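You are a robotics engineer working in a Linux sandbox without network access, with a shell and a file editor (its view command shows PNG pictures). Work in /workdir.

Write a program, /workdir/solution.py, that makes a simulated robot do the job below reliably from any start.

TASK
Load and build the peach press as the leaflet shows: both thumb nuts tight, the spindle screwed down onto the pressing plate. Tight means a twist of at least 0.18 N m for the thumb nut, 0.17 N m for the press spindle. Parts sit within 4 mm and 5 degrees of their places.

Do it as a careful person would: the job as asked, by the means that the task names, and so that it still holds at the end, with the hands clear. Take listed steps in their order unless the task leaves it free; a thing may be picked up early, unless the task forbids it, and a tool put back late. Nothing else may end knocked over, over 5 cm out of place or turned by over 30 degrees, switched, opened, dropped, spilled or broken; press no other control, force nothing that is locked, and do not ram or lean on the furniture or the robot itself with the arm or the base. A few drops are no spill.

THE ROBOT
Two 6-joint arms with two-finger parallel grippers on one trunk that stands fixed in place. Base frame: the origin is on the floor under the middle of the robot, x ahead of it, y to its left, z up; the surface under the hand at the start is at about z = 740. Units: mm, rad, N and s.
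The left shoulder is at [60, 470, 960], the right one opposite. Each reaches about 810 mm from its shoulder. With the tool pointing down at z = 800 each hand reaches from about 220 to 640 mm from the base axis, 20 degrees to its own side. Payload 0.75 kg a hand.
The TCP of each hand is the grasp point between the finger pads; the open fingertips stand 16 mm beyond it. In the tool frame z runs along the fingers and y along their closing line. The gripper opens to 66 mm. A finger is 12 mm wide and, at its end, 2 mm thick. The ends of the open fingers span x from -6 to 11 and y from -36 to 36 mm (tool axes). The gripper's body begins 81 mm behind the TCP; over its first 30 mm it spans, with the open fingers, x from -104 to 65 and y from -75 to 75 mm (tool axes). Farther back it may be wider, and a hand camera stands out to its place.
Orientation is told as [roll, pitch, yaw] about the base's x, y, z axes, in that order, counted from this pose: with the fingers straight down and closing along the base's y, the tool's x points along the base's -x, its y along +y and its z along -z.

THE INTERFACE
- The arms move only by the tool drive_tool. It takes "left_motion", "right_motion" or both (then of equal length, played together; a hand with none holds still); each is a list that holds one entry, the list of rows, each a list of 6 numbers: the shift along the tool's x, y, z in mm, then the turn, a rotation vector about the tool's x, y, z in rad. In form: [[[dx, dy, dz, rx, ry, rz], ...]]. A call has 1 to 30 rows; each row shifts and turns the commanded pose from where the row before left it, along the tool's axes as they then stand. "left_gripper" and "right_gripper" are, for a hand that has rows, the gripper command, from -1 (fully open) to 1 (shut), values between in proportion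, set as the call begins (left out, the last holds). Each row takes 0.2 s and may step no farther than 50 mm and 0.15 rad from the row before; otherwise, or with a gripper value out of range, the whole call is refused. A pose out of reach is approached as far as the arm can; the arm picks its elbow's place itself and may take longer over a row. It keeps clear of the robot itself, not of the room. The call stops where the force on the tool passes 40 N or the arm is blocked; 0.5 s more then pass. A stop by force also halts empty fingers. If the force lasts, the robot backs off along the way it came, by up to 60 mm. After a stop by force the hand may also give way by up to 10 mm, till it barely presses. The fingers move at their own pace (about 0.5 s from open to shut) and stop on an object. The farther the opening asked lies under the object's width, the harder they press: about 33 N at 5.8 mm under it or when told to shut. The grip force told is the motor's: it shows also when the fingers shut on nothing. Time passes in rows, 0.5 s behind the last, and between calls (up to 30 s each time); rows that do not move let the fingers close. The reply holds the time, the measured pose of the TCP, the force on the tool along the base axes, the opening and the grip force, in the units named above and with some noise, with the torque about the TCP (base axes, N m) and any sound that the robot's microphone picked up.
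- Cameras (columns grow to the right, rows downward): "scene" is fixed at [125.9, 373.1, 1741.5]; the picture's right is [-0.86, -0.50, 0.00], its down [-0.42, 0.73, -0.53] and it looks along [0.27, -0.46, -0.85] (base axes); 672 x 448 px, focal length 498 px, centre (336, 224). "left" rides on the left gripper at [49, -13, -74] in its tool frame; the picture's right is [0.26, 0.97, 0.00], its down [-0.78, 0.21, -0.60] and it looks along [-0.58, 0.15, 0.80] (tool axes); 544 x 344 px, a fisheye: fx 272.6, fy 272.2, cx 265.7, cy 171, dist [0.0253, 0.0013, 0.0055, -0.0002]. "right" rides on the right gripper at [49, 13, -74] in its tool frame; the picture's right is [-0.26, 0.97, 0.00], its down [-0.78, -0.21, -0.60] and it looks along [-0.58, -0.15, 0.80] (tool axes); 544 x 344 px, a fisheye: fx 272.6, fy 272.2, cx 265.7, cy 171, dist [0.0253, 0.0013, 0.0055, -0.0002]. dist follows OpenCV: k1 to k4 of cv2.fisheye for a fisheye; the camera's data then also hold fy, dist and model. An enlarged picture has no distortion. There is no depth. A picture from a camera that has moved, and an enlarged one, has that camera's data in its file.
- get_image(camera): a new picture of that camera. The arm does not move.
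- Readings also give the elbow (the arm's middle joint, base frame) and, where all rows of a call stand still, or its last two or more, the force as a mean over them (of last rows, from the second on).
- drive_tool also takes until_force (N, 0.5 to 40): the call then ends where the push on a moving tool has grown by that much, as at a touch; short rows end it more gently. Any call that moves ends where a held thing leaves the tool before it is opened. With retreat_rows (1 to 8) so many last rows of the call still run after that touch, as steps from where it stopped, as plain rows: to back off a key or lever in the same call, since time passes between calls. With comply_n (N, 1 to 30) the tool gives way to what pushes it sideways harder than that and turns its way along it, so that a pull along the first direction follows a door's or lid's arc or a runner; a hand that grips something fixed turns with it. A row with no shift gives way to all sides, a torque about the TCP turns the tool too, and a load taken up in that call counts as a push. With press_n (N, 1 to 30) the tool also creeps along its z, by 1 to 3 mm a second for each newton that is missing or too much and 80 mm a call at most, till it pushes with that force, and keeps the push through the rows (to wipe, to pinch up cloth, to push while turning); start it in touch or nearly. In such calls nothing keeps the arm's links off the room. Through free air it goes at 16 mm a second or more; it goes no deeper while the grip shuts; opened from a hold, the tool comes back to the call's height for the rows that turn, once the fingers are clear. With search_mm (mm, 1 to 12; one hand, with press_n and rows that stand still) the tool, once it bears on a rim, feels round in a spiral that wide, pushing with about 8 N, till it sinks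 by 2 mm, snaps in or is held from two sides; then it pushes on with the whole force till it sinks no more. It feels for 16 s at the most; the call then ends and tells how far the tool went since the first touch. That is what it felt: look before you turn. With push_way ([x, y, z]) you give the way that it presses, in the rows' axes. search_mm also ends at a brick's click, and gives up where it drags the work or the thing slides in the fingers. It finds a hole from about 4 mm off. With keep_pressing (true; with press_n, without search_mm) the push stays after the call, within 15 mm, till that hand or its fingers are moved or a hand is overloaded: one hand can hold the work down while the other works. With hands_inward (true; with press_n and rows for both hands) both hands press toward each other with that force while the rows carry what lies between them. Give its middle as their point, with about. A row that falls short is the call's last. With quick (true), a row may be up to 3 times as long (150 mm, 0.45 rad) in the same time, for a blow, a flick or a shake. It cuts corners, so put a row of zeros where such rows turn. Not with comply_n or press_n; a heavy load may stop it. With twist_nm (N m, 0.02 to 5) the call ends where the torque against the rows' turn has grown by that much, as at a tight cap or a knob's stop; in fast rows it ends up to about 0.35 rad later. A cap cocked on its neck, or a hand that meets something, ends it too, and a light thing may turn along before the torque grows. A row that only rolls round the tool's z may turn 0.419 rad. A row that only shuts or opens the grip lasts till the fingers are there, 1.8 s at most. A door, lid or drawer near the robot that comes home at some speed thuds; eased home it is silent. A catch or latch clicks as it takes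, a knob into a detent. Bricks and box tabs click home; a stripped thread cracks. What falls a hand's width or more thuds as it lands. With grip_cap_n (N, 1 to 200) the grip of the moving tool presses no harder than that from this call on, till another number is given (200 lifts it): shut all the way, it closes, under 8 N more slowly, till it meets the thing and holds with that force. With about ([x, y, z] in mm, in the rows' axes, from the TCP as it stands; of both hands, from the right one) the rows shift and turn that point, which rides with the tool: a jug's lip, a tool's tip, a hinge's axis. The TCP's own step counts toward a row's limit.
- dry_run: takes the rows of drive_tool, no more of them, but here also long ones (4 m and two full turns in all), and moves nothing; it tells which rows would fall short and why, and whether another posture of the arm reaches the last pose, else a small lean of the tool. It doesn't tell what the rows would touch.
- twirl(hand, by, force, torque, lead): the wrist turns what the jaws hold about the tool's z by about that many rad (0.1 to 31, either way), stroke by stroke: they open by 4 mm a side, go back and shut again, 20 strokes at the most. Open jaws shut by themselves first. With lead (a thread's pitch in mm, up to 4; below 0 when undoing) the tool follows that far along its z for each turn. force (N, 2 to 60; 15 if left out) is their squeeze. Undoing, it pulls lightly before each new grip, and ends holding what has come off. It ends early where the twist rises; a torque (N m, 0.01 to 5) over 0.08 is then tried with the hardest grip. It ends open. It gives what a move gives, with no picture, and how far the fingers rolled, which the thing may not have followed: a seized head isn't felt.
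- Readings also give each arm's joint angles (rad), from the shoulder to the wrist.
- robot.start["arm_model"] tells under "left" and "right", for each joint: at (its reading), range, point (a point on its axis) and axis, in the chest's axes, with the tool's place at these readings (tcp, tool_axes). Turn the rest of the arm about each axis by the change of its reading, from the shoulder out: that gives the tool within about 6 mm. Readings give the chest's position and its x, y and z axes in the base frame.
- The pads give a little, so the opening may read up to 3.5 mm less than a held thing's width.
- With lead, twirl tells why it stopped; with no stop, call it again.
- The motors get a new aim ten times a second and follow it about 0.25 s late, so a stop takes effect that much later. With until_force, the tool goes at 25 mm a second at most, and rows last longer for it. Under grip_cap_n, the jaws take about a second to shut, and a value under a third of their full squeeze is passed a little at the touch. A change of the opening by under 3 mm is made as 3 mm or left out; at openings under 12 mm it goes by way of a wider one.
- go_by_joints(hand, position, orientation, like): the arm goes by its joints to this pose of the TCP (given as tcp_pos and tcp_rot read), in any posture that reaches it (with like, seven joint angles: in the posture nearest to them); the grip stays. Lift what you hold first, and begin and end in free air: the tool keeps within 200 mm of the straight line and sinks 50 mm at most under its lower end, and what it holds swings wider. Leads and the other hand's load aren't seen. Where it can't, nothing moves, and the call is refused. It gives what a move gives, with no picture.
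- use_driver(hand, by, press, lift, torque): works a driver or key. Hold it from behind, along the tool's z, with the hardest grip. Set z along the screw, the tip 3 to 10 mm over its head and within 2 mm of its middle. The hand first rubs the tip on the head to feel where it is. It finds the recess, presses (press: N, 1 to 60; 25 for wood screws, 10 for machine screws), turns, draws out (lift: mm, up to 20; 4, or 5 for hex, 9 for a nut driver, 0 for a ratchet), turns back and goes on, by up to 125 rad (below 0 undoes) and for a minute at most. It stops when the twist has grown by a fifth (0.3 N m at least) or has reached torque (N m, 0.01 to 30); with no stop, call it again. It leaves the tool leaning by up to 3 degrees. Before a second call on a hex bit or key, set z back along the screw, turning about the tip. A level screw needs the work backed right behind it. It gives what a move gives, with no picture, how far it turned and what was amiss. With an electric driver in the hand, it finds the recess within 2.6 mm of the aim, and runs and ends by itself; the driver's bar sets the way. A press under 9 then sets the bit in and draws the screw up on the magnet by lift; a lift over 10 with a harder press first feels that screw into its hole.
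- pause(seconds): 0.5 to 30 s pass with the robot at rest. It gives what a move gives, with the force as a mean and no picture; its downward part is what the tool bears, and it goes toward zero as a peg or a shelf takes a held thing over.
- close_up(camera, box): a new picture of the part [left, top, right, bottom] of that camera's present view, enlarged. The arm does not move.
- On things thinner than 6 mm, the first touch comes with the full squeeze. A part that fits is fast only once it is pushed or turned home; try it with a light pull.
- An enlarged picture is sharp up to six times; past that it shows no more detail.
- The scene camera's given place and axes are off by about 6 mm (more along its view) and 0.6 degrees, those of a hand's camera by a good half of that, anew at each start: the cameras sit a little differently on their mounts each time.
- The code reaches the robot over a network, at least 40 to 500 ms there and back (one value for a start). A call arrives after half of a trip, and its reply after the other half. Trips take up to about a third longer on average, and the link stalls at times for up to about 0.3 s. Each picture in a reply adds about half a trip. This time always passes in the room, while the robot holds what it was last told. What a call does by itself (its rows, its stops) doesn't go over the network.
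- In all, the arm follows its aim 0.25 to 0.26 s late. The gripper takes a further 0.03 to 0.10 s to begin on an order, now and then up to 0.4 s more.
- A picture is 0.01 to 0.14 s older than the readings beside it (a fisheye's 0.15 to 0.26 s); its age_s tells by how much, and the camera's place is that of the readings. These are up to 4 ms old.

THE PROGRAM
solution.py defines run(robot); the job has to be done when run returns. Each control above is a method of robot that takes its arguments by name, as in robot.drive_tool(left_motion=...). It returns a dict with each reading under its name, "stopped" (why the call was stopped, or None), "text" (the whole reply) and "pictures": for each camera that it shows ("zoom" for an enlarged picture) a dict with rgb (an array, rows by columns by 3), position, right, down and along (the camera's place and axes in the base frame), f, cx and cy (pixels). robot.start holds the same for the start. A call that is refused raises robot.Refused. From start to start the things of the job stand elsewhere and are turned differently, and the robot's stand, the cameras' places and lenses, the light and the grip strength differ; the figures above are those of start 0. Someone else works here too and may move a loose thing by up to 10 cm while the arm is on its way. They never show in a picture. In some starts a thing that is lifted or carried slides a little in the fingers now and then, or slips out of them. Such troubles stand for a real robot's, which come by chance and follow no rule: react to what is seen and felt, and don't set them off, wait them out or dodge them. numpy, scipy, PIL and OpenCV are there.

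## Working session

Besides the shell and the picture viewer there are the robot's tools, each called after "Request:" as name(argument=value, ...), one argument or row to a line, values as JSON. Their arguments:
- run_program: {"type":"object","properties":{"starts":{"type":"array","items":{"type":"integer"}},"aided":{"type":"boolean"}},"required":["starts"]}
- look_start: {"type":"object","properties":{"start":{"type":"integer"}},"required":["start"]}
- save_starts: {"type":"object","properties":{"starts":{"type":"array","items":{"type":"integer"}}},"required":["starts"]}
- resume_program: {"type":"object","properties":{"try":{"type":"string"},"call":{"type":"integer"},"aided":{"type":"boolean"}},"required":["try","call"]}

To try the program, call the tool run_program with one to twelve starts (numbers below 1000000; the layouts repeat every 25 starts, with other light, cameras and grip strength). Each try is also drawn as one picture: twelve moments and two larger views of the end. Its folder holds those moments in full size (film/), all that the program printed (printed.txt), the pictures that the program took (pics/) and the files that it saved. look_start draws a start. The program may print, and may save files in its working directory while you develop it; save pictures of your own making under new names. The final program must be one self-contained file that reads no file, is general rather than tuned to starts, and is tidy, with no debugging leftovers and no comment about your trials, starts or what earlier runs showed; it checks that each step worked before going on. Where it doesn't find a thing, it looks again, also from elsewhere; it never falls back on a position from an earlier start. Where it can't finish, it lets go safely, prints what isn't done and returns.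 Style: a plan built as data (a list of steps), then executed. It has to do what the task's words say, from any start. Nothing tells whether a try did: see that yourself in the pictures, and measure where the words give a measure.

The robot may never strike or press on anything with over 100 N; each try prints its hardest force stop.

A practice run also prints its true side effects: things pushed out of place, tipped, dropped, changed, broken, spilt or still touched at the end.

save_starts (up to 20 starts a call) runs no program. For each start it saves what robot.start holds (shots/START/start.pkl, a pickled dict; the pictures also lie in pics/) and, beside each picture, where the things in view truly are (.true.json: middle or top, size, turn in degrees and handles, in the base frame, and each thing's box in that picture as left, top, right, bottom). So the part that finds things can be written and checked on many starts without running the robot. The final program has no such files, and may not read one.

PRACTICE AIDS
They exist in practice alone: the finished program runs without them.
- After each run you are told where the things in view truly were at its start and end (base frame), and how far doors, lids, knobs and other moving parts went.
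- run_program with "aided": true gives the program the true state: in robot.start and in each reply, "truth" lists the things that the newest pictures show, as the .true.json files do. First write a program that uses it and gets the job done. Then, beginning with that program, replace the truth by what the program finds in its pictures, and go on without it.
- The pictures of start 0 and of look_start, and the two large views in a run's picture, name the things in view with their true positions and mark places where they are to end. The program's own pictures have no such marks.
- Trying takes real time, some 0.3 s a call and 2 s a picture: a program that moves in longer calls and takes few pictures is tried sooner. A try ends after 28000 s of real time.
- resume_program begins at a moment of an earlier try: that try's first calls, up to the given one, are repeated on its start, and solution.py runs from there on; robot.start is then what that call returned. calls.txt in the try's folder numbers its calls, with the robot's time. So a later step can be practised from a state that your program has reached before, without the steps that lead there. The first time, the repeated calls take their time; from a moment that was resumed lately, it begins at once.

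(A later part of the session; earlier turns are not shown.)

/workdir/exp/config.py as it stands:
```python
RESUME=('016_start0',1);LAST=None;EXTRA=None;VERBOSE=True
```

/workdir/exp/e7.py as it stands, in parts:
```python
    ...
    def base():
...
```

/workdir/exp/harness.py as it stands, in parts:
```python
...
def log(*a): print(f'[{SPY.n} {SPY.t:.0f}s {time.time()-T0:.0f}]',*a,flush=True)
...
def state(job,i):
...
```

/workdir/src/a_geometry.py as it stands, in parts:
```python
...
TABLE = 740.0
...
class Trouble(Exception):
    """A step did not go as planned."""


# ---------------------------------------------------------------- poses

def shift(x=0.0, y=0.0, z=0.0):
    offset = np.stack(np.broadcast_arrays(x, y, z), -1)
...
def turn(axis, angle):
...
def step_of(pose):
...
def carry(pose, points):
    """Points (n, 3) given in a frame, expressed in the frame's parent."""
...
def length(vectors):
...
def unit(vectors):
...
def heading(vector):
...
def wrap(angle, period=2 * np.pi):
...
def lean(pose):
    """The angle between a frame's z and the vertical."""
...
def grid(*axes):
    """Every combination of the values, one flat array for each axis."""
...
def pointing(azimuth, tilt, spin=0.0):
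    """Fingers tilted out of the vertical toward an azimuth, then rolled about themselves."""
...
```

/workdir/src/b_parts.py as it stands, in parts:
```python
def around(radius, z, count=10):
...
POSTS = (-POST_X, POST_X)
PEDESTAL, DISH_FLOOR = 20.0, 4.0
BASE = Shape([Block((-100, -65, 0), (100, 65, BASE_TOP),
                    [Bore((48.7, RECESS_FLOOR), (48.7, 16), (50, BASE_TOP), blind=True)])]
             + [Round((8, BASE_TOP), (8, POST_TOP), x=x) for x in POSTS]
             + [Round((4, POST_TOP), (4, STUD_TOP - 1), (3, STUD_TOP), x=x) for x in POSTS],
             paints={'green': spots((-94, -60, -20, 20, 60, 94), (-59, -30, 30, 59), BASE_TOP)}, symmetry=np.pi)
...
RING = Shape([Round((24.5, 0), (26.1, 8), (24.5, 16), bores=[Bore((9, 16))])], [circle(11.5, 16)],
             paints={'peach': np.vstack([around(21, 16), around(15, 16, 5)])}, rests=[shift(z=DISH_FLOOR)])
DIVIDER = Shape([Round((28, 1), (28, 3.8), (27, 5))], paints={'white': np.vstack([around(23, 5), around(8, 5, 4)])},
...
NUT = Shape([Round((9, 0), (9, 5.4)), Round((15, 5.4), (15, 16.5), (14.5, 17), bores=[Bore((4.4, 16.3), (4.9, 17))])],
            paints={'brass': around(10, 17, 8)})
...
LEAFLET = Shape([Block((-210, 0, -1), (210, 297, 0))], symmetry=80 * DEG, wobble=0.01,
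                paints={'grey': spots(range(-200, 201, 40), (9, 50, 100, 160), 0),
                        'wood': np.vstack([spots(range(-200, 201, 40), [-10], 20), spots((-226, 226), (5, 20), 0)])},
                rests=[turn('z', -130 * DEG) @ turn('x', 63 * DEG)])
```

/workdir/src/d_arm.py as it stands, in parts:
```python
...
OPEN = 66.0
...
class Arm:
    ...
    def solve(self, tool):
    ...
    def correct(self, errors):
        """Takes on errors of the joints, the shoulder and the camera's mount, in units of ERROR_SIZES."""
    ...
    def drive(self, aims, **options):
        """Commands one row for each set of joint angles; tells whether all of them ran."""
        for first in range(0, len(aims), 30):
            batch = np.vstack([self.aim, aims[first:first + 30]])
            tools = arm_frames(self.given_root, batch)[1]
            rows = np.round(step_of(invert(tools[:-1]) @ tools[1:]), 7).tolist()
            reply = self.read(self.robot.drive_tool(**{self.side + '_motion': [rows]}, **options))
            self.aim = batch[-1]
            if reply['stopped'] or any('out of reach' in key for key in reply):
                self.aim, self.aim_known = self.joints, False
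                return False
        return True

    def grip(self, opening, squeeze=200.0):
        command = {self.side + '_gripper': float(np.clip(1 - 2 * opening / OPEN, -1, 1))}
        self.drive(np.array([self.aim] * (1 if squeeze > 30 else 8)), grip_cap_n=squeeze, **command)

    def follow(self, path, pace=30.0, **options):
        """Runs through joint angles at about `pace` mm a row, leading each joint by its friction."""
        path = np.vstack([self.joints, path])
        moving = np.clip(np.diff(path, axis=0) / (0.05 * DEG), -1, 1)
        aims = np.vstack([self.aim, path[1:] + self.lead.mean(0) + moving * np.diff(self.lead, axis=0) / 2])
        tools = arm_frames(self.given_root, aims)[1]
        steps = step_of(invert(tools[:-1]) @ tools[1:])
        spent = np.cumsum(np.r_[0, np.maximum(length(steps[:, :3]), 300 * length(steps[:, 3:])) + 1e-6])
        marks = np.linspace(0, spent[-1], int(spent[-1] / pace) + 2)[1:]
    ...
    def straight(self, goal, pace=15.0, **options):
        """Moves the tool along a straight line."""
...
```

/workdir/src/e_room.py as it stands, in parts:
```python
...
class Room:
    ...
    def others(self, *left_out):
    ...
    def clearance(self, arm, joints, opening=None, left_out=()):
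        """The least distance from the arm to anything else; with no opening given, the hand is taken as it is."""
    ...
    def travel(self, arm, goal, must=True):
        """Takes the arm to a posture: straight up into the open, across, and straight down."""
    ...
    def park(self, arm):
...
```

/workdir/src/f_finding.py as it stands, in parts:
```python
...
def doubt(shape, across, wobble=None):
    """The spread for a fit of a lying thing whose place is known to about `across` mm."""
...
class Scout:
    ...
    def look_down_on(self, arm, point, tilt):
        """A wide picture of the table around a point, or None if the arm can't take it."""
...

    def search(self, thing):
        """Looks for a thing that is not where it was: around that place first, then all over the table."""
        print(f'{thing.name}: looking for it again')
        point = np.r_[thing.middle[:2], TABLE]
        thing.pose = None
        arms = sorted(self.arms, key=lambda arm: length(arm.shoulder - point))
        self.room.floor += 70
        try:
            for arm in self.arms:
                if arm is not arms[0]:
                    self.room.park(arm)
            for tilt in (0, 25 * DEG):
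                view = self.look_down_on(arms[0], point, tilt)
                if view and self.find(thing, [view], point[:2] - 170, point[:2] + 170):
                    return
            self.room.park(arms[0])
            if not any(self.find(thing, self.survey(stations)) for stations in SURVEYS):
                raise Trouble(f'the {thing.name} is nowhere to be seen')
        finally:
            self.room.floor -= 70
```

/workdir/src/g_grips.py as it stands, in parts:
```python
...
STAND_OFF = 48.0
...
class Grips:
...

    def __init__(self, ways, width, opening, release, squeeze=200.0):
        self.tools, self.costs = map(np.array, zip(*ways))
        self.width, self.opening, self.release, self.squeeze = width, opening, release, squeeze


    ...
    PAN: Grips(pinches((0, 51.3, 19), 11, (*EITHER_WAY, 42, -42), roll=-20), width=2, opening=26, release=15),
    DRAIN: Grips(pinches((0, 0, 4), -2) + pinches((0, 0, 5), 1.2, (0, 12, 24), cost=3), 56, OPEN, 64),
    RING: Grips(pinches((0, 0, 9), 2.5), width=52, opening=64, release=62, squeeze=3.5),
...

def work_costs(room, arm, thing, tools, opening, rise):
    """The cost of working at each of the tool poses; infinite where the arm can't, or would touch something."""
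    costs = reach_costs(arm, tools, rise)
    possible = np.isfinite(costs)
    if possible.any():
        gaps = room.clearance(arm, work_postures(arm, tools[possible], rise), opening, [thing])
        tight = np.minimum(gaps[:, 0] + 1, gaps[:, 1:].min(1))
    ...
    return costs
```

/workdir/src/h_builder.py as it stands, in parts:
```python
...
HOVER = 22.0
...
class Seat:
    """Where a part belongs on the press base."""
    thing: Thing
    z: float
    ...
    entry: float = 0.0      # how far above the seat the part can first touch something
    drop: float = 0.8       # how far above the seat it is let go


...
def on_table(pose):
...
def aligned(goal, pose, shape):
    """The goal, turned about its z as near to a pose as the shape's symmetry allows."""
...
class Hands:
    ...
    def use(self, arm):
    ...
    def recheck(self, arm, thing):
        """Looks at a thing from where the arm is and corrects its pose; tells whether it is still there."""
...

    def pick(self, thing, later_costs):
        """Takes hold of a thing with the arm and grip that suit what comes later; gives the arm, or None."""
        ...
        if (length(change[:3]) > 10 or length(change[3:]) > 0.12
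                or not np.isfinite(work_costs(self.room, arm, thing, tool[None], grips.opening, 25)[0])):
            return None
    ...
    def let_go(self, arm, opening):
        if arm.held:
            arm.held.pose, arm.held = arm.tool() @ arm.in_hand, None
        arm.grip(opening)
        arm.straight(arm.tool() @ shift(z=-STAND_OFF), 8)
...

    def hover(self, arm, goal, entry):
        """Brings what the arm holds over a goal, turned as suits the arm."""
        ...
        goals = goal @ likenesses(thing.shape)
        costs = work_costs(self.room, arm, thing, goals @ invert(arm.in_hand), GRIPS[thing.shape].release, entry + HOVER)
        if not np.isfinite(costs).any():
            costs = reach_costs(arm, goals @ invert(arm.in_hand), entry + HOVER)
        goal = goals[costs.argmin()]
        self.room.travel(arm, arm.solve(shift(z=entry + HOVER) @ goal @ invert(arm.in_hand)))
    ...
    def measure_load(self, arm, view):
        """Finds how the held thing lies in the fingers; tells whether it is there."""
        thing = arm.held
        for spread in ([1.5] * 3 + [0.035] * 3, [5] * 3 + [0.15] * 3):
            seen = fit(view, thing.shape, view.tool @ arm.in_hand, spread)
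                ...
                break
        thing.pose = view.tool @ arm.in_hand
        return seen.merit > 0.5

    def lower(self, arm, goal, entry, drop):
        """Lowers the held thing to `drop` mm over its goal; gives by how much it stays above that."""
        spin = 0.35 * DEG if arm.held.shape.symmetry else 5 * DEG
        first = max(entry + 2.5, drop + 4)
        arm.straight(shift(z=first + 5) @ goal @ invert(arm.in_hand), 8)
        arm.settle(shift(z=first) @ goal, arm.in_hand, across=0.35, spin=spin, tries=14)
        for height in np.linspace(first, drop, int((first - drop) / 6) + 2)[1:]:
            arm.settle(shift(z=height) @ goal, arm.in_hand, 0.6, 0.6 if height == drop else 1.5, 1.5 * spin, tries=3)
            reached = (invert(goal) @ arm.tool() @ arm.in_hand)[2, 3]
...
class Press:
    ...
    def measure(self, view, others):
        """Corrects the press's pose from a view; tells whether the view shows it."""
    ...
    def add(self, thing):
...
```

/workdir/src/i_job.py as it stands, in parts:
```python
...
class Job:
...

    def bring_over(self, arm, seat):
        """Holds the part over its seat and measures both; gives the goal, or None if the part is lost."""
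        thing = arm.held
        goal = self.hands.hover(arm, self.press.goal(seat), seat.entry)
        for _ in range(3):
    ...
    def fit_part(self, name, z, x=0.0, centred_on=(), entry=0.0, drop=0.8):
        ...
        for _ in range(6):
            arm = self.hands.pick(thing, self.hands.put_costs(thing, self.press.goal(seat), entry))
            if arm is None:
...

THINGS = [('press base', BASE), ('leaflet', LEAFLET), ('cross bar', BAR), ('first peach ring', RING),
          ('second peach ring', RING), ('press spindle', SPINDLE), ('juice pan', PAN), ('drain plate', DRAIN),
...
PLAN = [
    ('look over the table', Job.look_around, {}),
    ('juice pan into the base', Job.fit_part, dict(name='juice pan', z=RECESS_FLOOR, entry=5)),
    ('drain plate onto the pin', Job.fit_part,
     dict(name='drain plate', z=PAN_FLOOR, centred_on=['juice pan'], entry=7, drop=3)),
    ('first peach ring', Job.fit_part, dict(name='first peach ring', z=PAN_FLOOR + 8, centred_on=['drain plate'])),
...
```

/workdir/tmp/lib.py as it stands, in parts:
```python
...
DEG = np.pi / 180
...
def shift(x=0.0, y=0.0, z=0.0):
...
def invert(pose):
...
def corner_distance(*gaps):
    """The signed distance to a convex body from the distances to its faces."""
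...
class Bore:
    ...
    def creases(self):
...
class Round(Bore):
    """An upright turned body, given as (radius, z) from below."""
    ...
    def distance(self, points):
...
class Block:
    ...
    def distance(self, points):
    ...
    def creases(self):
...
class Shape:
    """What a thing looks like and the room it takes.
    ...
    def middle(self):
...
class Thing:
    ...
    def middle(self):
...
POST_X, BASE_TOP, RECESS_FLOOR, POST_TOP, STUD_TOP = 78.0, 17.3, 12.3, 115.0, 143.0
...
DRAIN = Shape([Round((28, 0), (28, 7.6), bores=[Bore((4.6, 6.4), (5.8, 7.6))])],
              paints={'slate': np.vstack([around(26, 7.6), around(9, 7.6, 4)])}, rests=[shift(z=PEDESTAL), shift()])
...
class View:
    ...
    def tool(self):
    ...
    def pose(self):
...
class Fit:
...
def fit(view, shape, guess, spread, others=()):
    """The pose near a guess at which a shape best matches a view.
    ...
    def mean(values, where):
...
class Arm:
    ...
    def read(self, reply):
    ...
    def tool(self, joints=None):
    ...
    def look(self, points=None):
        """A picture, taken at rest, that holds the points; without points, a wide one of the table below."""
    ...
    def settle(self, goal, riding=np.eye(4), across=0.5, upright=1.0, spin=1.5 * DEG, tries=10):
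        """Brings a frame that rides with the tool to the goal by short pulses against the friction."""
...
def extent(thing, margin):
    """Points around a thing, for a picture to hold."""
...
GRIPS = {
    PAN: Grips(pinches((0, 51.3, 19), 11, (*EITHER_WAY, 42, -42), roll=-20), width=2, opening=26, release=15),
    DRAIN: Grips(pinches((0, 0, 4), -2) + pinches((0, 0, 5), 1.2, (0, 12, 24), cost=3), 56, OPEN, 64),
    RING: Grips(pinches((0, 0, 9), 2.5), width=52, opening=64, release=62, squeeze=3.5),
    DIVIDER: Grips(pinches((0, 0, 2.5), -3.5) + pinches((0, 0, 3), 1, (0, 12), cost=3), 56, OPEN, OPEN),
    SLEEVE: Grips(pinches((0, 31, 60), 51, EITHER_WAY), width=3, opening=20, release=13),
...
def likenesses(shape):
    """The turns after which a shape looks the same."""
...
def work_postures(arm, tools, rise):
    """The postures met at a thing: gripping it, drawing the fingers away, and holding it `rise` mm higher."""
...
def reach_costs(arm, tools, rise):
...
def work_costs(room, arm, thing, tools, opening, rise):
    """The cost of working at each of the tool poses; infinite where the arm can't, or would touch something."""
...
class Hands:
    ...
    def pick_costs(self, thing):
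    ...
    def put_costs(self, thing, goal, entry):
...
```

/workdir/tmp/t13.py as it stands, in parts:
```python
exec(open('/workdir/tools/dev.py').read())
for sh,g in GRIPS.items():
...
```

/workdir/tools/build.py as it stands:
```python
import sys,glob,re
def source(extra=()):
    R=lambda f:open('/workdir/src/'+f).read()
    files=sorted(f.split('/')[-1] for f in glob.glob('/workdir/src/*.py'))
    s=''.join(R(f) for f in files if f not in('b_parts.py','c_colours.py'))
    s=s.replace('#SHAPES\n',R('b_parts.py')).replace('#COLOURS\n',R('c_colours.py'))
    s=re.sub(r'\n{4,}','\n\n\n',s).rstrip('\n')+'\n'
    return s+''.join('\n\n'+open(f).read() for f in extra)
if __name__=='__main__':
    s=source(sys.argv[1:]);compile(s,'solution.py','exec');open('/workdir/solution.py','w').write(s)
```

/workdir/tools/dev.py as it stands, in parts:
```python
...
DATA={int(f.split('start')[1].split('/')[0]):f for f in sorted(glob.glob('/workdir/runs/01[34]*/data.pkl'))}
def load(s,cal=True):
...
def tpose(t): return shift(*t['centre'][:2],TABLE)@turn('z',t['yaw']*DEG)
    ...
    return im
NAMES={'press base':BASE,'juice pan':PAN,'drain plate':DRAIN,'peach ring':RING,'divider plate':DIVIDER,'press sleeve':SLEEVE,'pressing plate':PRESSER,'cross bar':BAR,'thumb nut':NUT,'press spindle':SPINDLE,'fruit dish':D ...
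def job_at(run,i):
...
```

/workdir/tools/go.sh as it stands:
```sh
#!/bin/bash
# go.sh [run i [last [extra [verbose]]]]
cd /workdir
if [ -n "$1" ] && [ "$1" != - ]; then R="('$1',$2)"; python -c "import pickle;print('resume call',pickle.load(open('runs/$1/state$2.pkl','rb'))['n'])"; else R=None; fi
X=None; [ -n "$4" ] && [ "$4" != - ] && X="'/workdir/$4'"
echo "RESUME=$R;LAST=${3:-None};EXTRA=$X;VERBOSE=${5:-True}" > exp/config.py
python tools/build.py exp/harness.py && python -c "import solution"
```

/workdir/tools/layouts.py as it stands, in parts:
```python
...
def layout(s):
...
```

```bash
cd /workdir && python tools/mont.py tmp/m.png 4 0.7 runs/017_start0/ov0155.jpg runs/017_start0/ov0171.jpg runs/017_start0/ov0191.jpg runs/017_start0/ov0198.jpg; cat > tmp/t14.py <<'E'
exec(open('/workdir/tools/dev.py').read())
job=job_at('017_start0',2);room=job.room;th=job.named['drain plate'];h=job.hands
print(h.pick_costs(th).min(1));print(h.put_costs(th,job.base.pose@shift(z=17.3),7))
a=job.arms[0]
tools=(th.pose@likenesses(DRAIN)[:,None]@GRIPS[DRAIN].tools);c=reach_costs(a,tools,25);print(c.min(0))
i=c.argmin(0);print(room.clearance(a,work_postures(a,tools[i,np.arange(len(i))],25),66,[th]))
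E
python tmp/t14.py
```

```text
[[ inf  inf  inf  inf  inf  inf 1.65 1.73 2.22 2.19  inf  inf  inf  inf  inf  inf]
 [ inf  inf  inf  inf  inf  inf  inf  inf  inf  inf  inf  inf  inf  inf  inf  inf]]
[[ inf  inf  inf  inf  inf  inf  inf  inf  inf  inf  inf  inf  inf  inf  inf  inf]
 [ inf  inf  inf  inf  inf  inf  inf  inf  inf  inf 0.63 0.63  inf 1.08 0.87 0.86]]
[ inf  inf  inf  inf  inf  inf 0.71 0.79 0.78 0.83  inf  inf  inf  inf  inf  inf]
[[16.27 23.22 30.   30.   30.  ]
 [16.27 23.22 30.   30.   30.  ]
 [ 7.62 14.85 27.54 30.   30.  ]
 [ 7.94 15.2  27.28 30.   28.58]
 [ 5.78 11.17 18.91 30.   23.97]
 [ 6.42 11.49 17.75 29.88 23.98]
 [ 8.26 13.7  22.27 30.   26.09]
 [ 8.83 14.   21.59 30.   22.35]
 [-0.32  3.15  8.7  20.46 14.14]
 [ 6.34 11.6  18.94 30.   26.51]
 [19.05 26.   30.   30.   30.  ]
 [19.05 26.   30.   30.   30.  ]
 [10.57 17.8  30.   30.   30.  ]
 [10.9  18.17 29.59 30.   30.  ]
 [ 7.65 13.65 20.28 30.   26.47]
 [ 8.34 13.93 19.15 30.   25.47]]
```

View /workdir/tmp/m.png

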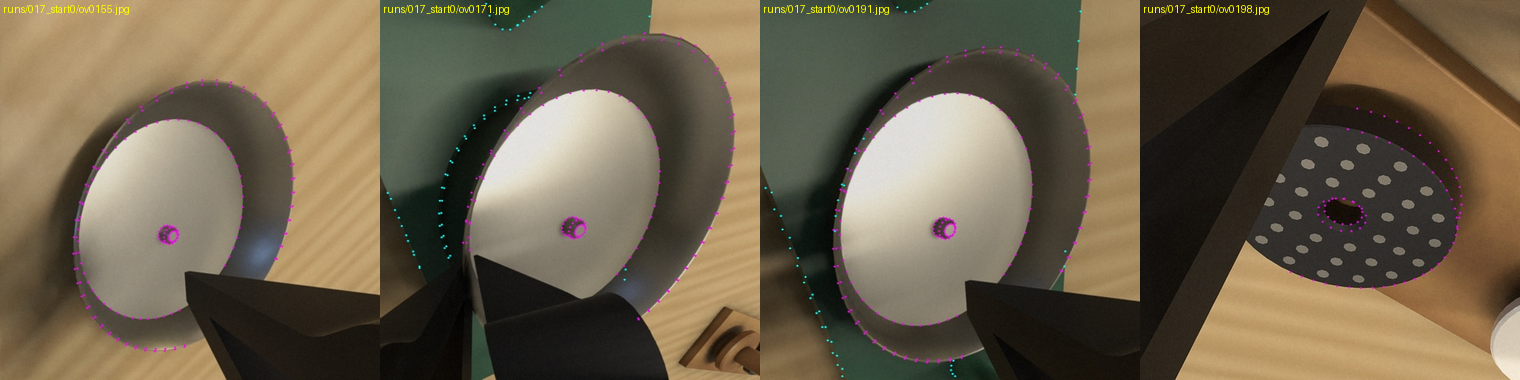

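```bash
cd /workdir && python - <<'E'
f='/workdir/src/i_job.py';s=open(f).read()
s=s.replace("self.hands.put_costs(thing, self.press.goal(seat), entry)","self.hands.put_costs(thing, shift(z=drop) @ self.press.goal(seat), entry)")
s=s.replace("goal = self.hands.hover(arm, self.press.goal(seat), seat.entry)","goal = self.hands.hover(arm, self.press.goal(seat), seat.entry, seat.drop)")
open(f,'w').write(s)
f='/workdir/src/h_builder.py';s=open(f).read()
s=s.replace('''    def hover(self, arm, goal, entry):''','''    def hover(self, arm, goal, entry, drop):''')
s=s.replace('''        costs = work_costs(self.room, arm, thing, goals @ invert(arm.in_hand), GRIPS[thing.shape].release, entry + HOVER)
        if not np.isfinite(costs).any():
            costs = reach_costs(arm, goals @ invert(arm.in_hand), entry + HOVER)
''','''        tools = shift(z=drop) @ goals @ invert(arm.in_hand)
        costs = work_costs(self.room, arm, thing, tools, GRIPS[thing.shape].release, entry + HOVER)
        if not np.isfinite(costs).any():
            costs = reach_costs(arm, tools, entry + HOVER)
''')
open(f,'w').write(s)
E
cat > exp/x1.py <<'E'
job.fit_part(name='cross bar', z=POST_TOP, entry=STUD_TOP - POST_TOP)
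pickle.dump(state(job,9),open('state9.pkl','wb'))
th=job.named['second thumb nut'];seat=Seat(th,143,-78,[],0,0)
later=job.hands.put_costs(th,job.press.goal(seat),0);later[:,2:]=np.inf
arm=None
while arm is None:arm=job.hands.pick(th,later)
goal=job.bring_over(arm,seat)
left=job.hands.lower(arm,goal,0,0)
pickle.dump(state(job,10),open('state10.pkl','wb'))
for h in (-2,-4,-6,-8):
    arm.settle(shift(z=h)@goal,arm.in_hand,.6,.7,5*DEG,tries=2);log(h,(invert(job.base.pose)@arm.tool()@arm.in_hand)[:3,3],arm.opening)
arm.look(extent(job.base,0))
E
tools/go.sh 017_start0 2 2 exp/x1.py
```

```text
resume call 191
```

Request:
resume_program(
  try="017_start0",
  call=191,
  aided=true,
)

```text
start 0: the program ran to its end; ended at 306 s after 22 calls; force stops 0; side effects: none; picture: runs/018_start0/film.png
truly, at the start (base frame, mm): press base middle [418.0, -176.0, 811.0], turned 6.0 degrees; juice pan middle [427.0, 89.0, 753.0], turned -103.0 degrees; drain plate middle [681.0, 151.0, 764.0], turned -122.0 degrees; press sleeve middle [486.0, 281.0, 773.0], turned 105.0 degrees; peach ring middle [375.0, -426.0, 752.0], turned -87.0 degrees; divider plate middle [725.0, 224.0, 762.0], turned -122.0 degrees; peach ring middle [379.0, -502.0, 752.0], turned -87.0 degrees; pressing plate middle [636.0, 79.0, 779.0], turned -122.0 degrees; cross bar middle [523.0, -391.0, 752.0], turned 16.0 degrees; thumb nut middle [508.0, -296.0, 748.0], turned 1.0 degrees; press spindle middle [729.0, -533.0, 756.0], turned 26.0 degrees; fruit dish middle [377.0, -464.0, 744.0], turned -87.0 degrees; spindle rest middle [593.0, -490.0, 760.0], turned -95.0 degrees; plate board middle [681.0, 151.0, 750.0], turned -122.0 degrees
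truly, at the end (base frame, mm): press base middle [418.0, -176.0, 811.0], turned 6.0 degrees; juice pan middle [418.0, -177.0, 765.0], turned -67.0 degrees; drain plate middle [681.0, 151.0, 764.0], turned -122.0 degrees; press sleeve middle [486.0, 281.0, 773.0], turned 105.0 degrees; peach ring middle [375.0, -426.0, 752.0], turned -87.0 degrees; divider plate middle [725.0, 224.0, 762.0], turned -122.0 degrees; peach ring middle [379.0, -502.0, 752.0], turned -87.0 degrees; pressing plate middle [636.0, 79.0, 779.0], turned -122.0 degrees; cross bar middle [520.0, -391.0, 752.0], turned 21.0 degrees; thumb nut middle [657.0, -182.0, 748.0], turned 39.0 degrees; thumb nut middle [508.0, -296.0, 748.0], turned 1.0 degrees; press spindle middle [729.0, -533.0, 756.0], turned 26.0 degrees; spindle rest middle [593.0, -490.0, 760.0], turned -95.0 degrees; fruit dish middle [377.0, -464.0, 744.0], turned -87.0 degrees; leaflet middle [817.0, -213.0, 873.0], turned -91.0 degrees
[191 0s 42] == end
[195 278s 46]   recheck BAR e0.87 p1.00 s0.87 moved [ 0.1 -0.8  0.6] [-1.8 -0.3  0.1] truth [-1.2 -2.3 -0.6]
[202 289s 51]     settle False 5 [ 2.6 -0.2  3.1] [ 0.4 -0.6  0.8] F [ 5.2  0.6 -0.8]
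[204 292s 52]     settle True 2 [0.2 0.2 0.5] [0.3 0.1 1.8] F [ 1.2 -0.5  0.4]
[210 300s 55]     settle False 6 [ 0.1 -0.4  0.4] [0.7 0.5 2.5] F [-3.6 -0.6 -1.3]
[211 302s 57]   grip right 29.6 33.1 tilt 3 q [0.17, 0.67, 1.61, -0.0, 0.83, -0.11]
[213 306s 59] !! drive_tool ['stopped in row 2 (right hand): the held thing left the tool; the commanded pose is now the measured one']
[213 306s 59] Traceback (most recent call last):
  File "solution.py", line 1485, in run
    if EXTRA:exec(open(EXTRA).read(),globals(),dict(job=job,robot=SPY))
             ~~~~^^^^^^^^^^^^^^^^^^^^^^^^^^^^^^^^^^^^^^^^^^^^^^^^^^^^^^
  File "<string>", line 1, in <module>
  File "solution.py", line 1370, in fit_part
    goal = self.bring_over(arm, seat)
  File "solution.py", line 1337, in bring_over
    goal = self.hands.hover(arm, self.press.goal(seat), seat.entry, seat.drop)
  File "solution.py", line 1252, in hover
    self.room.travel(arm, arm.solve(shift(z=entry + HOVER) @ goal @ invert(arm.in_hand)))
    ~~~~~~~~~~~~~~~~^^^^^^^^^^^^^^^^^^^^^^^^^^^^^^^^^^^^^^^^^^^^^^^^^^^^^^^^^^^^^^^^^^^^^
  File "solution.py", line 877, in travel
    raise Trouble(f'the {arm.side} arm was stopped on its way')
<run_path>.Trouble: the right arm was stopped on its way
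```

```bash
cd /workdir && ls runs/018_start0/film; python tools/mont.py tmp/m.png 3 0.7 runs/018_start0/ov0195.jpg $(ls runs/018_start0/film/* | tail -5)
```

```text
00_207s.png
01_219s.png
02_219s.png
03_231s.png
04_243s.png
05_257s.png
06_257s.png
07_272s.png
08_286s.png
09_302s.png
10_302s.png
11_306s.png
```

View /workdir/tmp/m.png

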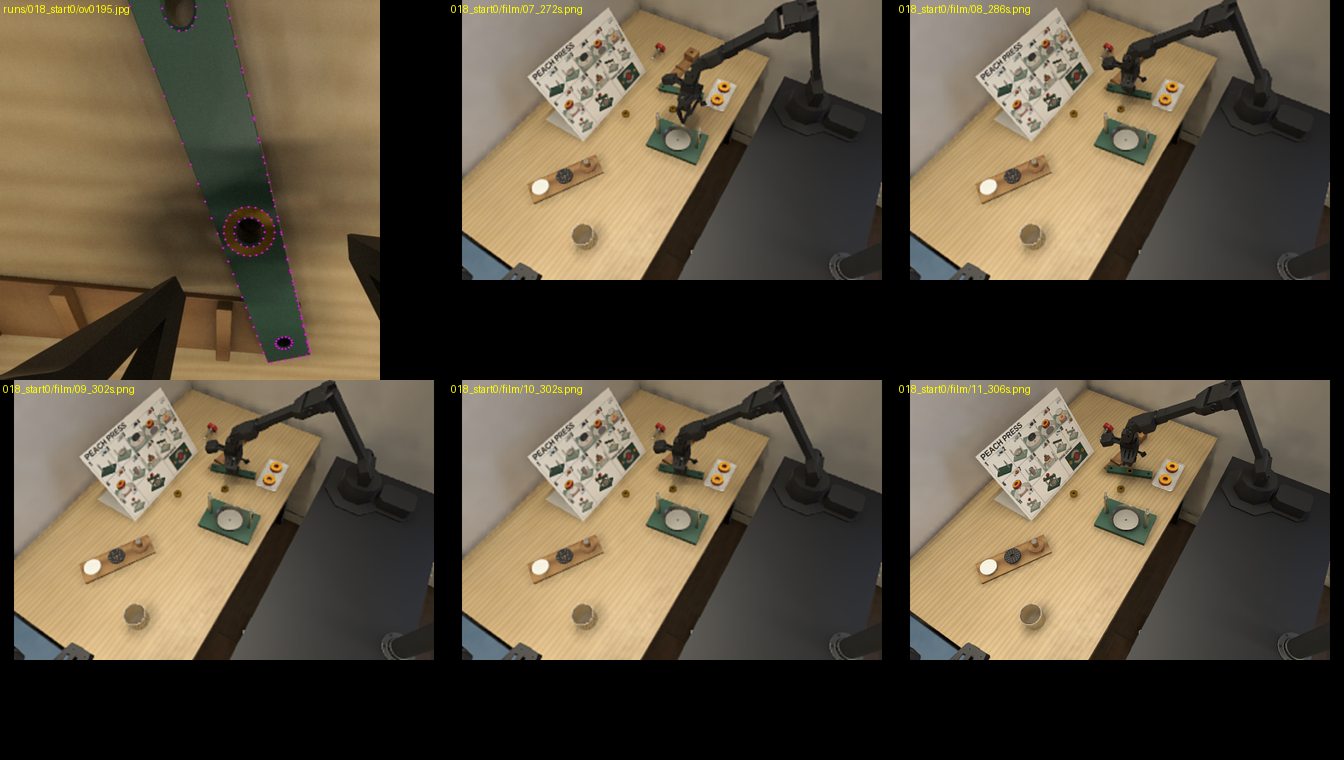

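```bash
cd /workdir && python - <<'E'
f='/workdir/src/a_geometry.py';s=open(f).read()
s=s.replace('''    """A step did not go as planned."""
''','''    """A step did not go as planned."""


class Slipped(Trouble):
    """The held thing is gone from the fingers."""
''')
open(f,'w').write(s)
f='/workdir/src/d_arm.py';s=open(f).read()
s=s.replace('''                self.aim, self.aim_known = self.joints, False
                return False
        return True
''','''                self.aim, self.aim_known = self.joints, False
                if self.held and 'left the tool' in str(reply['stopped']):
                    raise Slipped(f'the {self.drop().name} slipped out of the fingers')
                return False
        return True

    def drop(self):
        """Stops counting the held thing as part of the hand."""
        thing, self.held = self.held, None
        thing.pose = self.tool() @ self.in_hand
        return thing

    def relax(self):
        """Takes the push off whatever the hand touches."""
        self.drive(np.array([(self.aim + self.joints + self.lead.mean(0)) / 2, self.joints + self.lead.mean(0)]))
''')
open(f,'w').write(s)

f='/workdir/src/h_builder.py';s=open(f).read()
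s=s.replace('''            arm.held.pose, arm.held = arm.tool() @ arm.in_hand, None
''','''            arm.drop()
''')
a=s.index('    def pick(self')
s=s[:a]+'''    def free_spots(self, thing, keep_clear):
        """Poses in which a thing could lie on the table well clear of all else, the nearest first."""
        shape = thing.shape
        rest = min(shape.rests, key=lambda pose: pose[2, 3])
        headings = np.arange(0, shape.symmetry or 2 * np.pi * (lean(rest) > 0.1) + 0.1, 30 * DEG)
        x, y, yaw = grid(np.arange(self.room.front + 30, 680, 35), np.arange(self.room.right + 80, 560, 35), headings)
        poses = shift(x, y, TABLE) @ turn('z', yaw) @ rest
        points = carry(poses, shape.creases[::len(shape.creases) // 30, 0])
        gaps = np.minimum(points[..., 0] - self.room.front, points[..., 1] - self.room.right - 40).min(1)
        for other in self.room.others(thing) + list(keep_clear):
            near = length(poses[:, :3, 3] - other.middle) < other.shape.radius + 2 * shape.radius + 40
            gaps[near] = np.minimum(gaps[near], other.distance(points[near]).min(1))
        poses = poses[gaps > 28]
        return poses[np.argsort(length(poses[:, :3, 3] - thing.middle))]

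    def best_spot(self, thing, later_costs, keep_clear):
        """The free spot to which a thing can be taken, and from which it can be taken on, at the least cost."""
        grips, first_costs = GRIPS[thing.shape], self.pick_costs(thing).min(1)
        spots = self.free_spots(thing, keep_clear)
        spots = spots[::len(spots) // 250 + 1]

        def total(put, take):
            return (first_costs + put).min((-1, -2)) + (later_costs + take + grips.costs).min((-1, -2))

        rough = np.full((len(spots), *first_costs.shape), np.inf)
        for side, arm in enumerate(self.arms):
            ways = np.isfinite(first_costs[side]) | (later_costs[side] + grips.costs < 2)
            if ways.any():
                tools = spots[:, None, None] @ likenesses(thing.shape)[::1 if thing.shape.symmetry else 2, None] @ grips.tools[ways]
                rough[:, side, ways] = reach_costs(arm, tools, 25).min(1)
        detours = length(spots[:, :3, 3] - thing.middle) / 250
        choices = []
        for index in np.argsort(total(rough, rough) + detours)[:10]:
            put = self.put_costs(thing, shift(z=grips.drop) @ spots[index], 0)
            take = self.costs(thing, spots[index], grips.opening, 25).min(1)
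            choices.append((total(put, take) + detours[index], spots[index], put))
        return min(choices, key=lambda choice: choice[0], default=(np.inf, None, None))

    def set_aside(self, thing, later_costs=None, keep_clear=()):
        """Moves a thing to a free spot on the table; tells whether it got there."""
        grips = GRIPS[thing.shape]
        if later_costs is None:
            later_costs = np.zeros((len(self.arms), len(grips.tools)))
        cost, spot, put_costs = self.best_spot(thing, later_costs, keep_clear)
        if not np.isfinite(cost):
            return self.uncover(thing, keep_clear)
        arm = self.pick(thing, put_costs)
        if arm is None:
            return False
        goal = self.hover(arm, spot, 0)
        thing.pose = arm.tool() @ arm.in_hand
        self.measure_load(arm, arm.look(extent(thing, 10)))
        self.lower(arm, aligned(goal, thing.pose, thing.shape), 0, exact=False)
        self.let_go(arm, grips.release)
        if not self.recheck(arm, thing):
            self.scout.search(thing)
        return True

    def uncover(self, thing, keep_clear):
        """Sets aside the neighbour that keeps the fingers from a thing."""
        neighbours = [other for other in self.room.others(thing) if other.shape in GRIPS]
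        for other in sorted(neighbours, key=lambda other: other.distance(thing.middle))[:3]:
            pose, other.pose = other.pose, None
            freed = np.isfinite(self.pick_costs(thing)).any()
            other.pose = pose
            if freed and np.isfinite(self.pick_costs(other)).any() and not np.isfinite(self.pick_costs(thing)).any():
                self.set_aside(other, keep_clear=[*keep_clear, Thing('', Shape([Round((70, 0), (70, 30))]), on_table(thing.pose))])
                return False
        raise Trouble(f'the {thing.name} is out of reach')

'''+s[a:]
s=s.replace("def hover(self, arm, goal, entry, drop):","def hover(self, arm, goal, entry):").replace("tools = shift(z=drop) @ goals @ invert(arm.in_hand)","tools = shift(z=GRIPS[thing.shape].drop) @ goals @ invert(arm.in_hand)")
s=s.replace('''        """Finds how the held thing lies in the fingers; tells whether it is there."""
        thing = arm.held
''','''        """Finds how the held thing lies in the fingers."""
        thing = arm.held
        if arm.opening < GRIPS[thing.shape].width - 8:
            raise Slipped(f'the {arm.drop().name} is gone from the fingers')
''')
s=s.replace('''        thing.pose = view.tool @ arm.in_hand
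        return seen.merit > 0.5
''','''        else:
            raise Slipped(f'the {arm.drop().name} is not to be seen in the fingers')
        thing.pose = view.tool @ arm.in_hand
''')
s=s.replace('''    def lower(self, arm, goal, entry, drop):
        """Lowers the held thing to `drop` mm over its goal; gives by how much it stays above that."""
        spin = 0.35 * DEG if arm.held.shape.symmetry else 5 * DEG
''','''    def lower(self, arm, goal, entry, exact=True):
        """Lowers the held thing to where it can be let go; gives by how much it stays above that."""
        drop, slack = GRIPS[arm.held.shape].drop, 1 if exact else 4
        spin = 0.35 * DEG if arm.held.shape.symmetry and exact else 5 * DEG
''')
s=s.replace("across=0.35, spin=spin, tries=14","across=0.35 * slack, spin=spin, tries=14").replace("arm.in_hand, 0.6, 0.6 if","arm.in_hand, 0.6 * slack, 0.6 if")
s=s.replace("    drop: float = 0.8       # how far above the seat it is let go\n","")
s+='''

# ---------------------------------------------------------------- bringing the base within reach

PULL_HEIGHT = 50.0
TRAILS = np.array([170.0, 250.0, 400.0])    # a pulled base swings round behind its post like a trailer this long


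def pulled(pose, post, targets, trail, stages=9):
    """The poses that the base goes through while a post is pulled straight to each target."""
    start = carry(pose, np.array([[post, 0, 0]]))[0, :2]
    ways = (targets - start)[:, None] * np.linspace(0, 1, stages)[:, None]
    yaw = heading(pose[:3, 0])
    aside = wrap(yaw + np.pi * (post < 0) - heading(ways[:, -1:]))
    yaws = yaw - aside + 2 * np.arctan(np.tan(aside / 2) * np.exp(-length(ways) / trail))
    return shift(*np.moveaxis(start + ways, -1, 0), TABLE) @ turn('z', yaws) @ shift(-post)


class Hauler:
    """Pulls the base by a post to where the arms can work on it."""

    def __init__(self, hands, base):
        self.hands, self.room, self.arms, self.base = hands, hands.room, hands.arms, base

    def awkwardness(self, poses):
        """How badly the base would stand: the nuts and spindle need an upright hand, the parts an arm on their side."""
        shoulders = np.array([arm.shoulder[:2] for arm in self.arms])
        screws = carry(poses, spots((*POSTS, 0), [0], 0))[..., None, :2]
        far = length(screws - shoulders)
        cost = (np.maximum(far.min(-1) - 515, 0) / 32) ** 2 + 30 * np.maximum(far.min(-1) - 560, 0).clip(0, 100) ** 0.5
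        cost = cost.sum(-1)
        for thing in self.room.others():
            if thing.shape in GRIPS:
                fetch, screwed = length(thing.middle[:2] - shoulders), thing.shape is NUT
                put = far[..., :2, :].max(-2) + 110 if screwed else far[..., 2, :]
                direct = (np.maximum(np.maximum(put, fetch * (fetch > 690)) - 610, 0) / 110) ** 2 + 9 * (put > 675) + 9 * (fetch > 720)
                cost = cost + np.minimum(direct.min(-1), 2.5)
        corners = carry(poses, spots((-100, 100), (-65, 65), 0))
        return cost + np.maximum(self.room.front + 12 - corners[..., 0].min(-1), 0)

    def in_the_way(self, thing, poses):
        """Whether the base would come too close to a thing on each of these ways."""
        points = carry(thing.pose, thing.shape.creases[::len(thing.shape.creases) // 40, 0])

        def gap(frames):
            local = np.abs(carry(invert(frames), points[points[:, 2] < TABLE + 160]))
            return corner_distance(local[..., 0] - 100, local[..., 1] - 65).min(-1)

        needed = np.minimum(gap(self.base.pose) - 2 + 25 * np.linspace(0, 1, poses.shape[-3]), 14)
        return (gap(poses) < needed).any((0, -1))

    def pulls(self):
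        """All pulls as (cost, post, target, things in the way), the cheapest first."""
        targets = np.array(grid(np.arange(180, 640, 18.0), np.arange(-380, 380, 18.0))).T
        options = []
        for post in POSTS:
            poses = np.array([pulled(self.base.pose, post, targets, trail) for trail in TRAILS])
            ends = self.awkwardness(poses[:, :, -1])
            costs = (ends.max(0) + ends[1]) / 2 + length(poses[1, :, -1, :3, 3] - self.base.pose[:3, 3]) / 200
            costs += np.abs(wrap(heading(poses[0, :, -1, :3, 0]) - heading(poses[2, :, -1, :3, 0]))) * 2
            chosen = np.flatnonzero(costs < self.awkwardness(self.base.pose))
            hit = {thing: self.in_the_way(thing, poses[:, chosen]) for thing in self.room.others(self.base)}
            for number, index in enumerate(chosen):
                things = [thing for thing in hit if hit[thing][number]]
                if all(thing.shape in GRIPS for thing in things):
                    options.append((costs[index] + 1.5 * len(things), post, targets[index], things))
        return sorted(options, key=lambda option: option[0])

    def grip_for(self, post, target, left_out):
        """The arm and the tool pose that can hold the post all along the pull, or None."""
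        start, stages = self.base.pose, pulled(self.base.pose, post, target[None], TRAILS[1], 4)[0]
        places = carry(stages, np.array([[post, 0, PULL_HEIGHT]]))[:, 0]
        turns = pointing(*grid(np.arange(0, 360, 15) * DEG, np.array([42, 52, 62]) * DEG, [0, np.pi])) @ shift(-2, 0, -2)
        costs = np.zeros((len(self.arms), len(turns)))
        for self.base.pose, place in zip(stages, places):
            for side, arm in enumerate(self.arms):
                open_ways = np.isfinite(costs[side])
                costs[side, open_ways] += work_costs(self.room, arm, left_out, shift(*place) @ turns[open_ways], 44, 0)
        self.base.pose = start
        side, way = np.unravel_index(costs.argmin(), costs.shape)
        return (self.arms[side], turns[way]) if np.isfinite(costs.min()) else None

    def next_pull(self):
        """The best pull that an arm can make, or None if the base stands well enough."""
        now = self.awkwardness(self.base.pose)
        for cost, post, target, things in self.pulls()[:150:3]:
            grip = cost < now - 1.5 and self.grip_for(post, target, things)
            if grip:
                return post, target, things, *grip
        return None

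    def pull(self, post, target, arm, wrist):
        def holding():
            return shift(*carry(self.base.pose, np.array([[post, 0, PULL_HEIGHT]]))[0]) @ wrist

        self.hands.use(arm)
        self.room.travel(arm, arm.solve(holding() @ shift(z=-STAND_OFF)))
        expected = holding()
        if not self.find_base(arm, 3) or length(holding()[:3, 3] - expected[:3, 3]) > 8:
            return
        arm.grip(44)
        arm.straight(holding() @ shift(z=-15), 10)
        arm.settle(holding(), across=1.5, upright=2.5, spin=3 * DEG, tries=5)
        arm.grip(0)
        if 11 < arm.opening < 19:
            start, lead = arm.tool(), arm.lead.copy()
            way = np.r_[target - start[:2, 3], 0]
            arm.straight(shift(*way + 10 * unit(way)) @ start, 9)
            arm.lead = lead
            arm.relax()
            reached = carry(self.base.pose, np.array([[post, 0, 0]]))[0, :2] + (arm.tool() - start)[:2, 3]
            self.base.pose = pulled(self.base.pose, post, reached[None], TRAILS[1])[0, -1]
        self.hands.let_go(arm, 44)
        self.hands.scout.search(self.base, lost=False)

    def find_base(self, arm, across):
        seen = fit(arm.look(extent(self.base, 10)), self.base.shape, self.base.pose, doubt(self.base.shape, across))
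        if seen.edges > 0.5:
            self.base.pose = on_table(seen.pose)
        else:
            self.hands.scout.search(self.base)
        return seen.edges > 0.5
'''
s=s.replace("work_costs(self.room, arm, thing, tool[None]","work_costs(self.room, arm, [thing], tool[None]").replace("work_costs(self.room, arm, thing, tools","work_costs(self.room, arm, [thing], tools")
open(f,'w').write(s)

f='/workdir/src/g_grips.py';s=open(f).read()
s=s.replace("def work_costs(room, arm, thing, tools","def work_costs(room, arm, left_out, tools").replace("opening, [thing])","opening, left_out)")
s=s.replace("release, squeeze=200.0):","release, squeeze=200.0, drop=0.8):").replace("self.release, self.squeeze = width, opening, release, squeeze","self.release, self.squeeze, self.drop = width, opening, release, squeeze, drop")
s=s.replace("cost=3), 56, OPEN, 64),","cost=3), 56, OPEN, 64, drop=3),")
open(f,'w').write(s)

f='/workdir/src/f_finding.py';s=open(f).read()
s=s.replace('''    def search(self, thing):''','''    def search(self, thing, lost=True):''').replace('''        print(f'{thing.name}: looking for it again')
''','''        if lost:
            print(f'{thing.name}: looking for it again')
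''')
s=s.replace('''        thing.pose = None
        arms = sorted''','''        last_pose = thing.pose
        arms = sorted''')
s=s.replace('''                view = self.look_down_on(arms[0], point, tilt)
''','''                thing.pose = last_pose
                view = self.look_down_on(arms[0], point, tilt)
''').replace('''            self.room.park(arms[0])
            if not any''','''            thing.pose = last_pose
            self.room.park(arms[0])
            if not any''')
open(f,'w').write(s)

f='/workdir/src/b_parts.py';s=open(f).read()
s=s.replace("rests=[shift(z=DISH_FLOOR)])","rests=[shift(z=DISH_FLOOR), shift()])")
open(f,'w').write(s)

f='/workdir/src/i_job.py';s=open(f).read()
a=s.index('    def bring_over');b=s.index('THINGS =')
s=s[:a]+'''    def place_base(self):
        """Pulls the base to where the arms can work on it, after clearing its way."""
        hauler = Hauler(self.hands, self.base)
        for _ in range(10):
            pull = hauler.next_pull()
            if pull is None:
                return
            post, target, things, arm, wrist = pull
            if things:
                way = pulled(self.base.pose, post, target[None], TRAILS[1])[0]
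                self.careful(things[0], self.hands.set_aside, things[0], keep_clear=[Thing('', BASE, pose) for pose in way])
            else:
                hauler.pull(post, target, arm, wrist)

    def careful(self, thing, action, *details, **options):
        """Carries out an action with a thing; if the thing slips, finds it again and gives False."""
        try:
            return action(*details, **options)
        except Slipped as slip:
            print(slip)
            for arm in self.arms:
                arm.grip(OPEN)
            self.scout.search(thing)
            return False

    def bring_over(self, arm, seat):
        """Holds the part over its seat and measures both; gives the goal."""
        thing = arm.held
        goal = self.hands.hover(arm, self.press.goal(seat), seat.entry)
        for _ in range(3):
            thing.pose = arm.tool() @ arm.in_hand
            view = arm.look(np.vstack([extent(thing, 8), carry(goal, around(75, 0))]))
            self.hands.measure_load(arm, view)
            if not self.press.measure(view, [thing]):
                raise Trouble('the press is not where it was')
            goal = aligned(self.press.goal(seat), thing.pose, thing.shape)
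            above = shift(z=seat.entry + HOVER) @ goal
            error = step_of(invert(above) @ thing.pose)
            if length(error[:2]) < 5 and length(error[3:]) < 4 * DEG:
                break
            arm.straight(above @ invert(arm.in_hand), 8)
        return goal

    def is_seated(self, arm, seat):
        thing = seat.thing
        view = arm.look(np.vstack([extent(thing, 8), carry(self.press.goal(seat), around(70, 0))]))
        self.press.measure(view, [thing])
        goal = aligned(self.press.goal(seat), thing.pose, thing.shape)
        seen = fit(view, thing.shape, goal, [2, 2, 1.5, 0.025, 0.025, 0.02], [self.base])
        error = step_of(invert(goal) @ seen.pose)
        thing.pose = seen.pose
        return seen.merit > 0.45 and length(error[:2]) < 2.8 and abs(error[2]) < 2 and length(error[3:]) < 3 * DEG

    def try_seat(self, seat):
        thing, grips = seat.thing, GRIPS[seat.thing.shape]
        put_costs = self.hands.put_costs(thing, shift(z=grips.drop) @ self.press.goal(seat), seat.entry)
        if not np.isfinite(put_costs).any():
            raise Trouble(f'the place of the {thing.name} is out of reach')
        if not np.isfinite(self.hands.pick_costs(thing).min(1) + put_costs).any():
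            self.hands.set_aside(thing, put_costs)
            return False
        arm = self.hands.pick(thing, put_costs)
        if arm is None:
            return False
        goal = self.bring_over(arm, seat)
        left = self.hands.lower(arm, goal, seat.entry)
        self.hands.let_go(arm, grips.release)
        if self.is_seated(arm, seat):
            return True
        raise Trouble('not seated')

    def fit_part(self, name, z, x=0.0, centred_on=(), entry=0.0):
        thing = self.named[name]
        seat = Seat(thing, z, x, [self.named[other] for other in centred_on], entry)
        if not any(self.careful(thing, self.try_seat, seat) for _ in range(8)):
            raise Trouble(f'the {name} could not be put in its place')
        self.press.add(thing)


'''+s[b:]
s=s.replace("entry=7, drop=3","entry=7").replace("""Job.look_around, {}),
""","""Job.look_around, {}),
    ('bring the base within reach', Job.place_base, {}),
""")
open(f,'w').write(s)
E
cat > tmp/t15.py <<'E'
exec(open('/workdir/tools/dev.py').read())
from layouts import layout
def fake(s):
    job=job_at('016_start0',1);used=[]
    for a in job.arms:a.correct(np.zeros(18))
    T=layout(s)
    if s in DATA:T=pickle.load(open(DATA[s],'rb'))['truth']
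    for t in job.room.things:
        c=[x for x in T if x['name'] in t.name and not any(x is u for u in used)]
        if not c:t.pose=None;continue
        x=c[0];used.append(x);P=tpose(x)
        t.pose=P@shift(y=-96)@turn('x',63*DEG) if t.shape is LEAFLET else P@t.shape.rests[0]
    job.room.front=dict(zip(range(20),[244,200,200,172,168,200,228,200,200,200,164,200,176,228,228,200,224,168,248,200]))[s];job.room.right=-780
    return job
if __name__=='__main__':
  for s in range(20):
    job=fake(s);H=Hauler(job.hands,job.base);o=f'{s}: {job.base.pose[:2,3]} {heading(job.base.pose[:3,0])/DEG:.0f} cost {H.awkwardness(job.base.pose):.1f}';t0=time.time()
    for i in range(3):
        p=H.next_pull()
        if p is None:break
        job.base.pose=pulled(job.base.pose,p[0],p[1][None],250)[0,-1]
        for t in p[2]:t.pose=None
        o+=f' -> {job.base.pose[:2,3].round()} {heading(job.base.pose[:3,0])/DEG:.0f} {p[3].side} cost {H.awkwardness(job.base.pose):.1f} {[t.name for t in p[2]]}'
    print(o,f'{time.time()-t0:.0f}s',flush=True)
E
python tmp/t15.py
```

```text
0: [ 418. -176.] 6 cost 10.4 -> [ 382. -111.] -14 right cost 2.4 [] 0s
1: [546. -41.] -94 cost 810.8 -> [351. -66.] -37 left cost 0.7 ['cross bar', 'juice pan'] 3s
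2: [379. -16.] 135 cost 7.5 -> [338. -41.] 150 left cost 0.1 [] 0s
3: [ 375. -105.] -73 cost 1.0 0s
4: [ 467. -108.] 178 cost 221.5 -> [330. -97.] 177 right cost 0.1 [] 2s
5: [355. -33.] 40 cost 125.9 -> [ 334. -119.] 54 right cost 0.7 [] 2s
6: [511.  11.] 83 cost 680.4 -> [370.  78.] 34 right cost 5.1 ['juice pan'] -> [355. -63.] -8 left cost 1.1 [] 4s
7: [437. -96.] 173 cost 163.0 -> [329. -83.] 173 right cost 0.7 [] 2s
8: [542.  21.] 72 cost 836.8 -> [ 345. -111.] 43 right cost 1.1 ['cross bar', 'press spindle', 'first thumb nut'] 3s
9: [314. -12.] -1 cost 67.3 -> [338. -55.] -14 right cost 0.4 [] 1s
10: [ 329. -138.] -143 cost 1.0 0s
11: [ 572. -145.] -104 cost 549.2 -> [ 345. -109.] -43 right cost 0.4 ['cross bar', 'first thumb nut'] 3s
12: [ 308. -139.] 175 cost 0.7 0s
13: [402.  21.] -167 cost 269.5 -> [357. -69.] 163 right cost 0.4 [] 3s
14: [551. -25.] -112 cost 840.8 -> [369. -84.] -55 left cost 0.4 [] 3s
15: [432.  -6.] -39 cost 383.5 -> [329. -67.] -8 left cost 0.1 ['first thumb nut'] 3s
16: [489. -26.] 81 cost 462.3 -> [352. -65.] 126 left cost 2.7 ['first thumb nut'] 3s
17: [543. -23.] 104 cost 837.2 -> [ 328. -109.] 167 left cost 0.3 ['first thumb nut', 'second thumb nut'] 4s
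18: [ 635. -190.] -158 cost 676.0 -> [ 451. -261.] -159 right cost 5.9 ['juice pan'] 3s
19: [406.   2.] -37 cost 319.5 -> [343.  19.] -47 right cost 7.6 [] -> [330.   2.] -40 left cost 3.6 [] 2s
```

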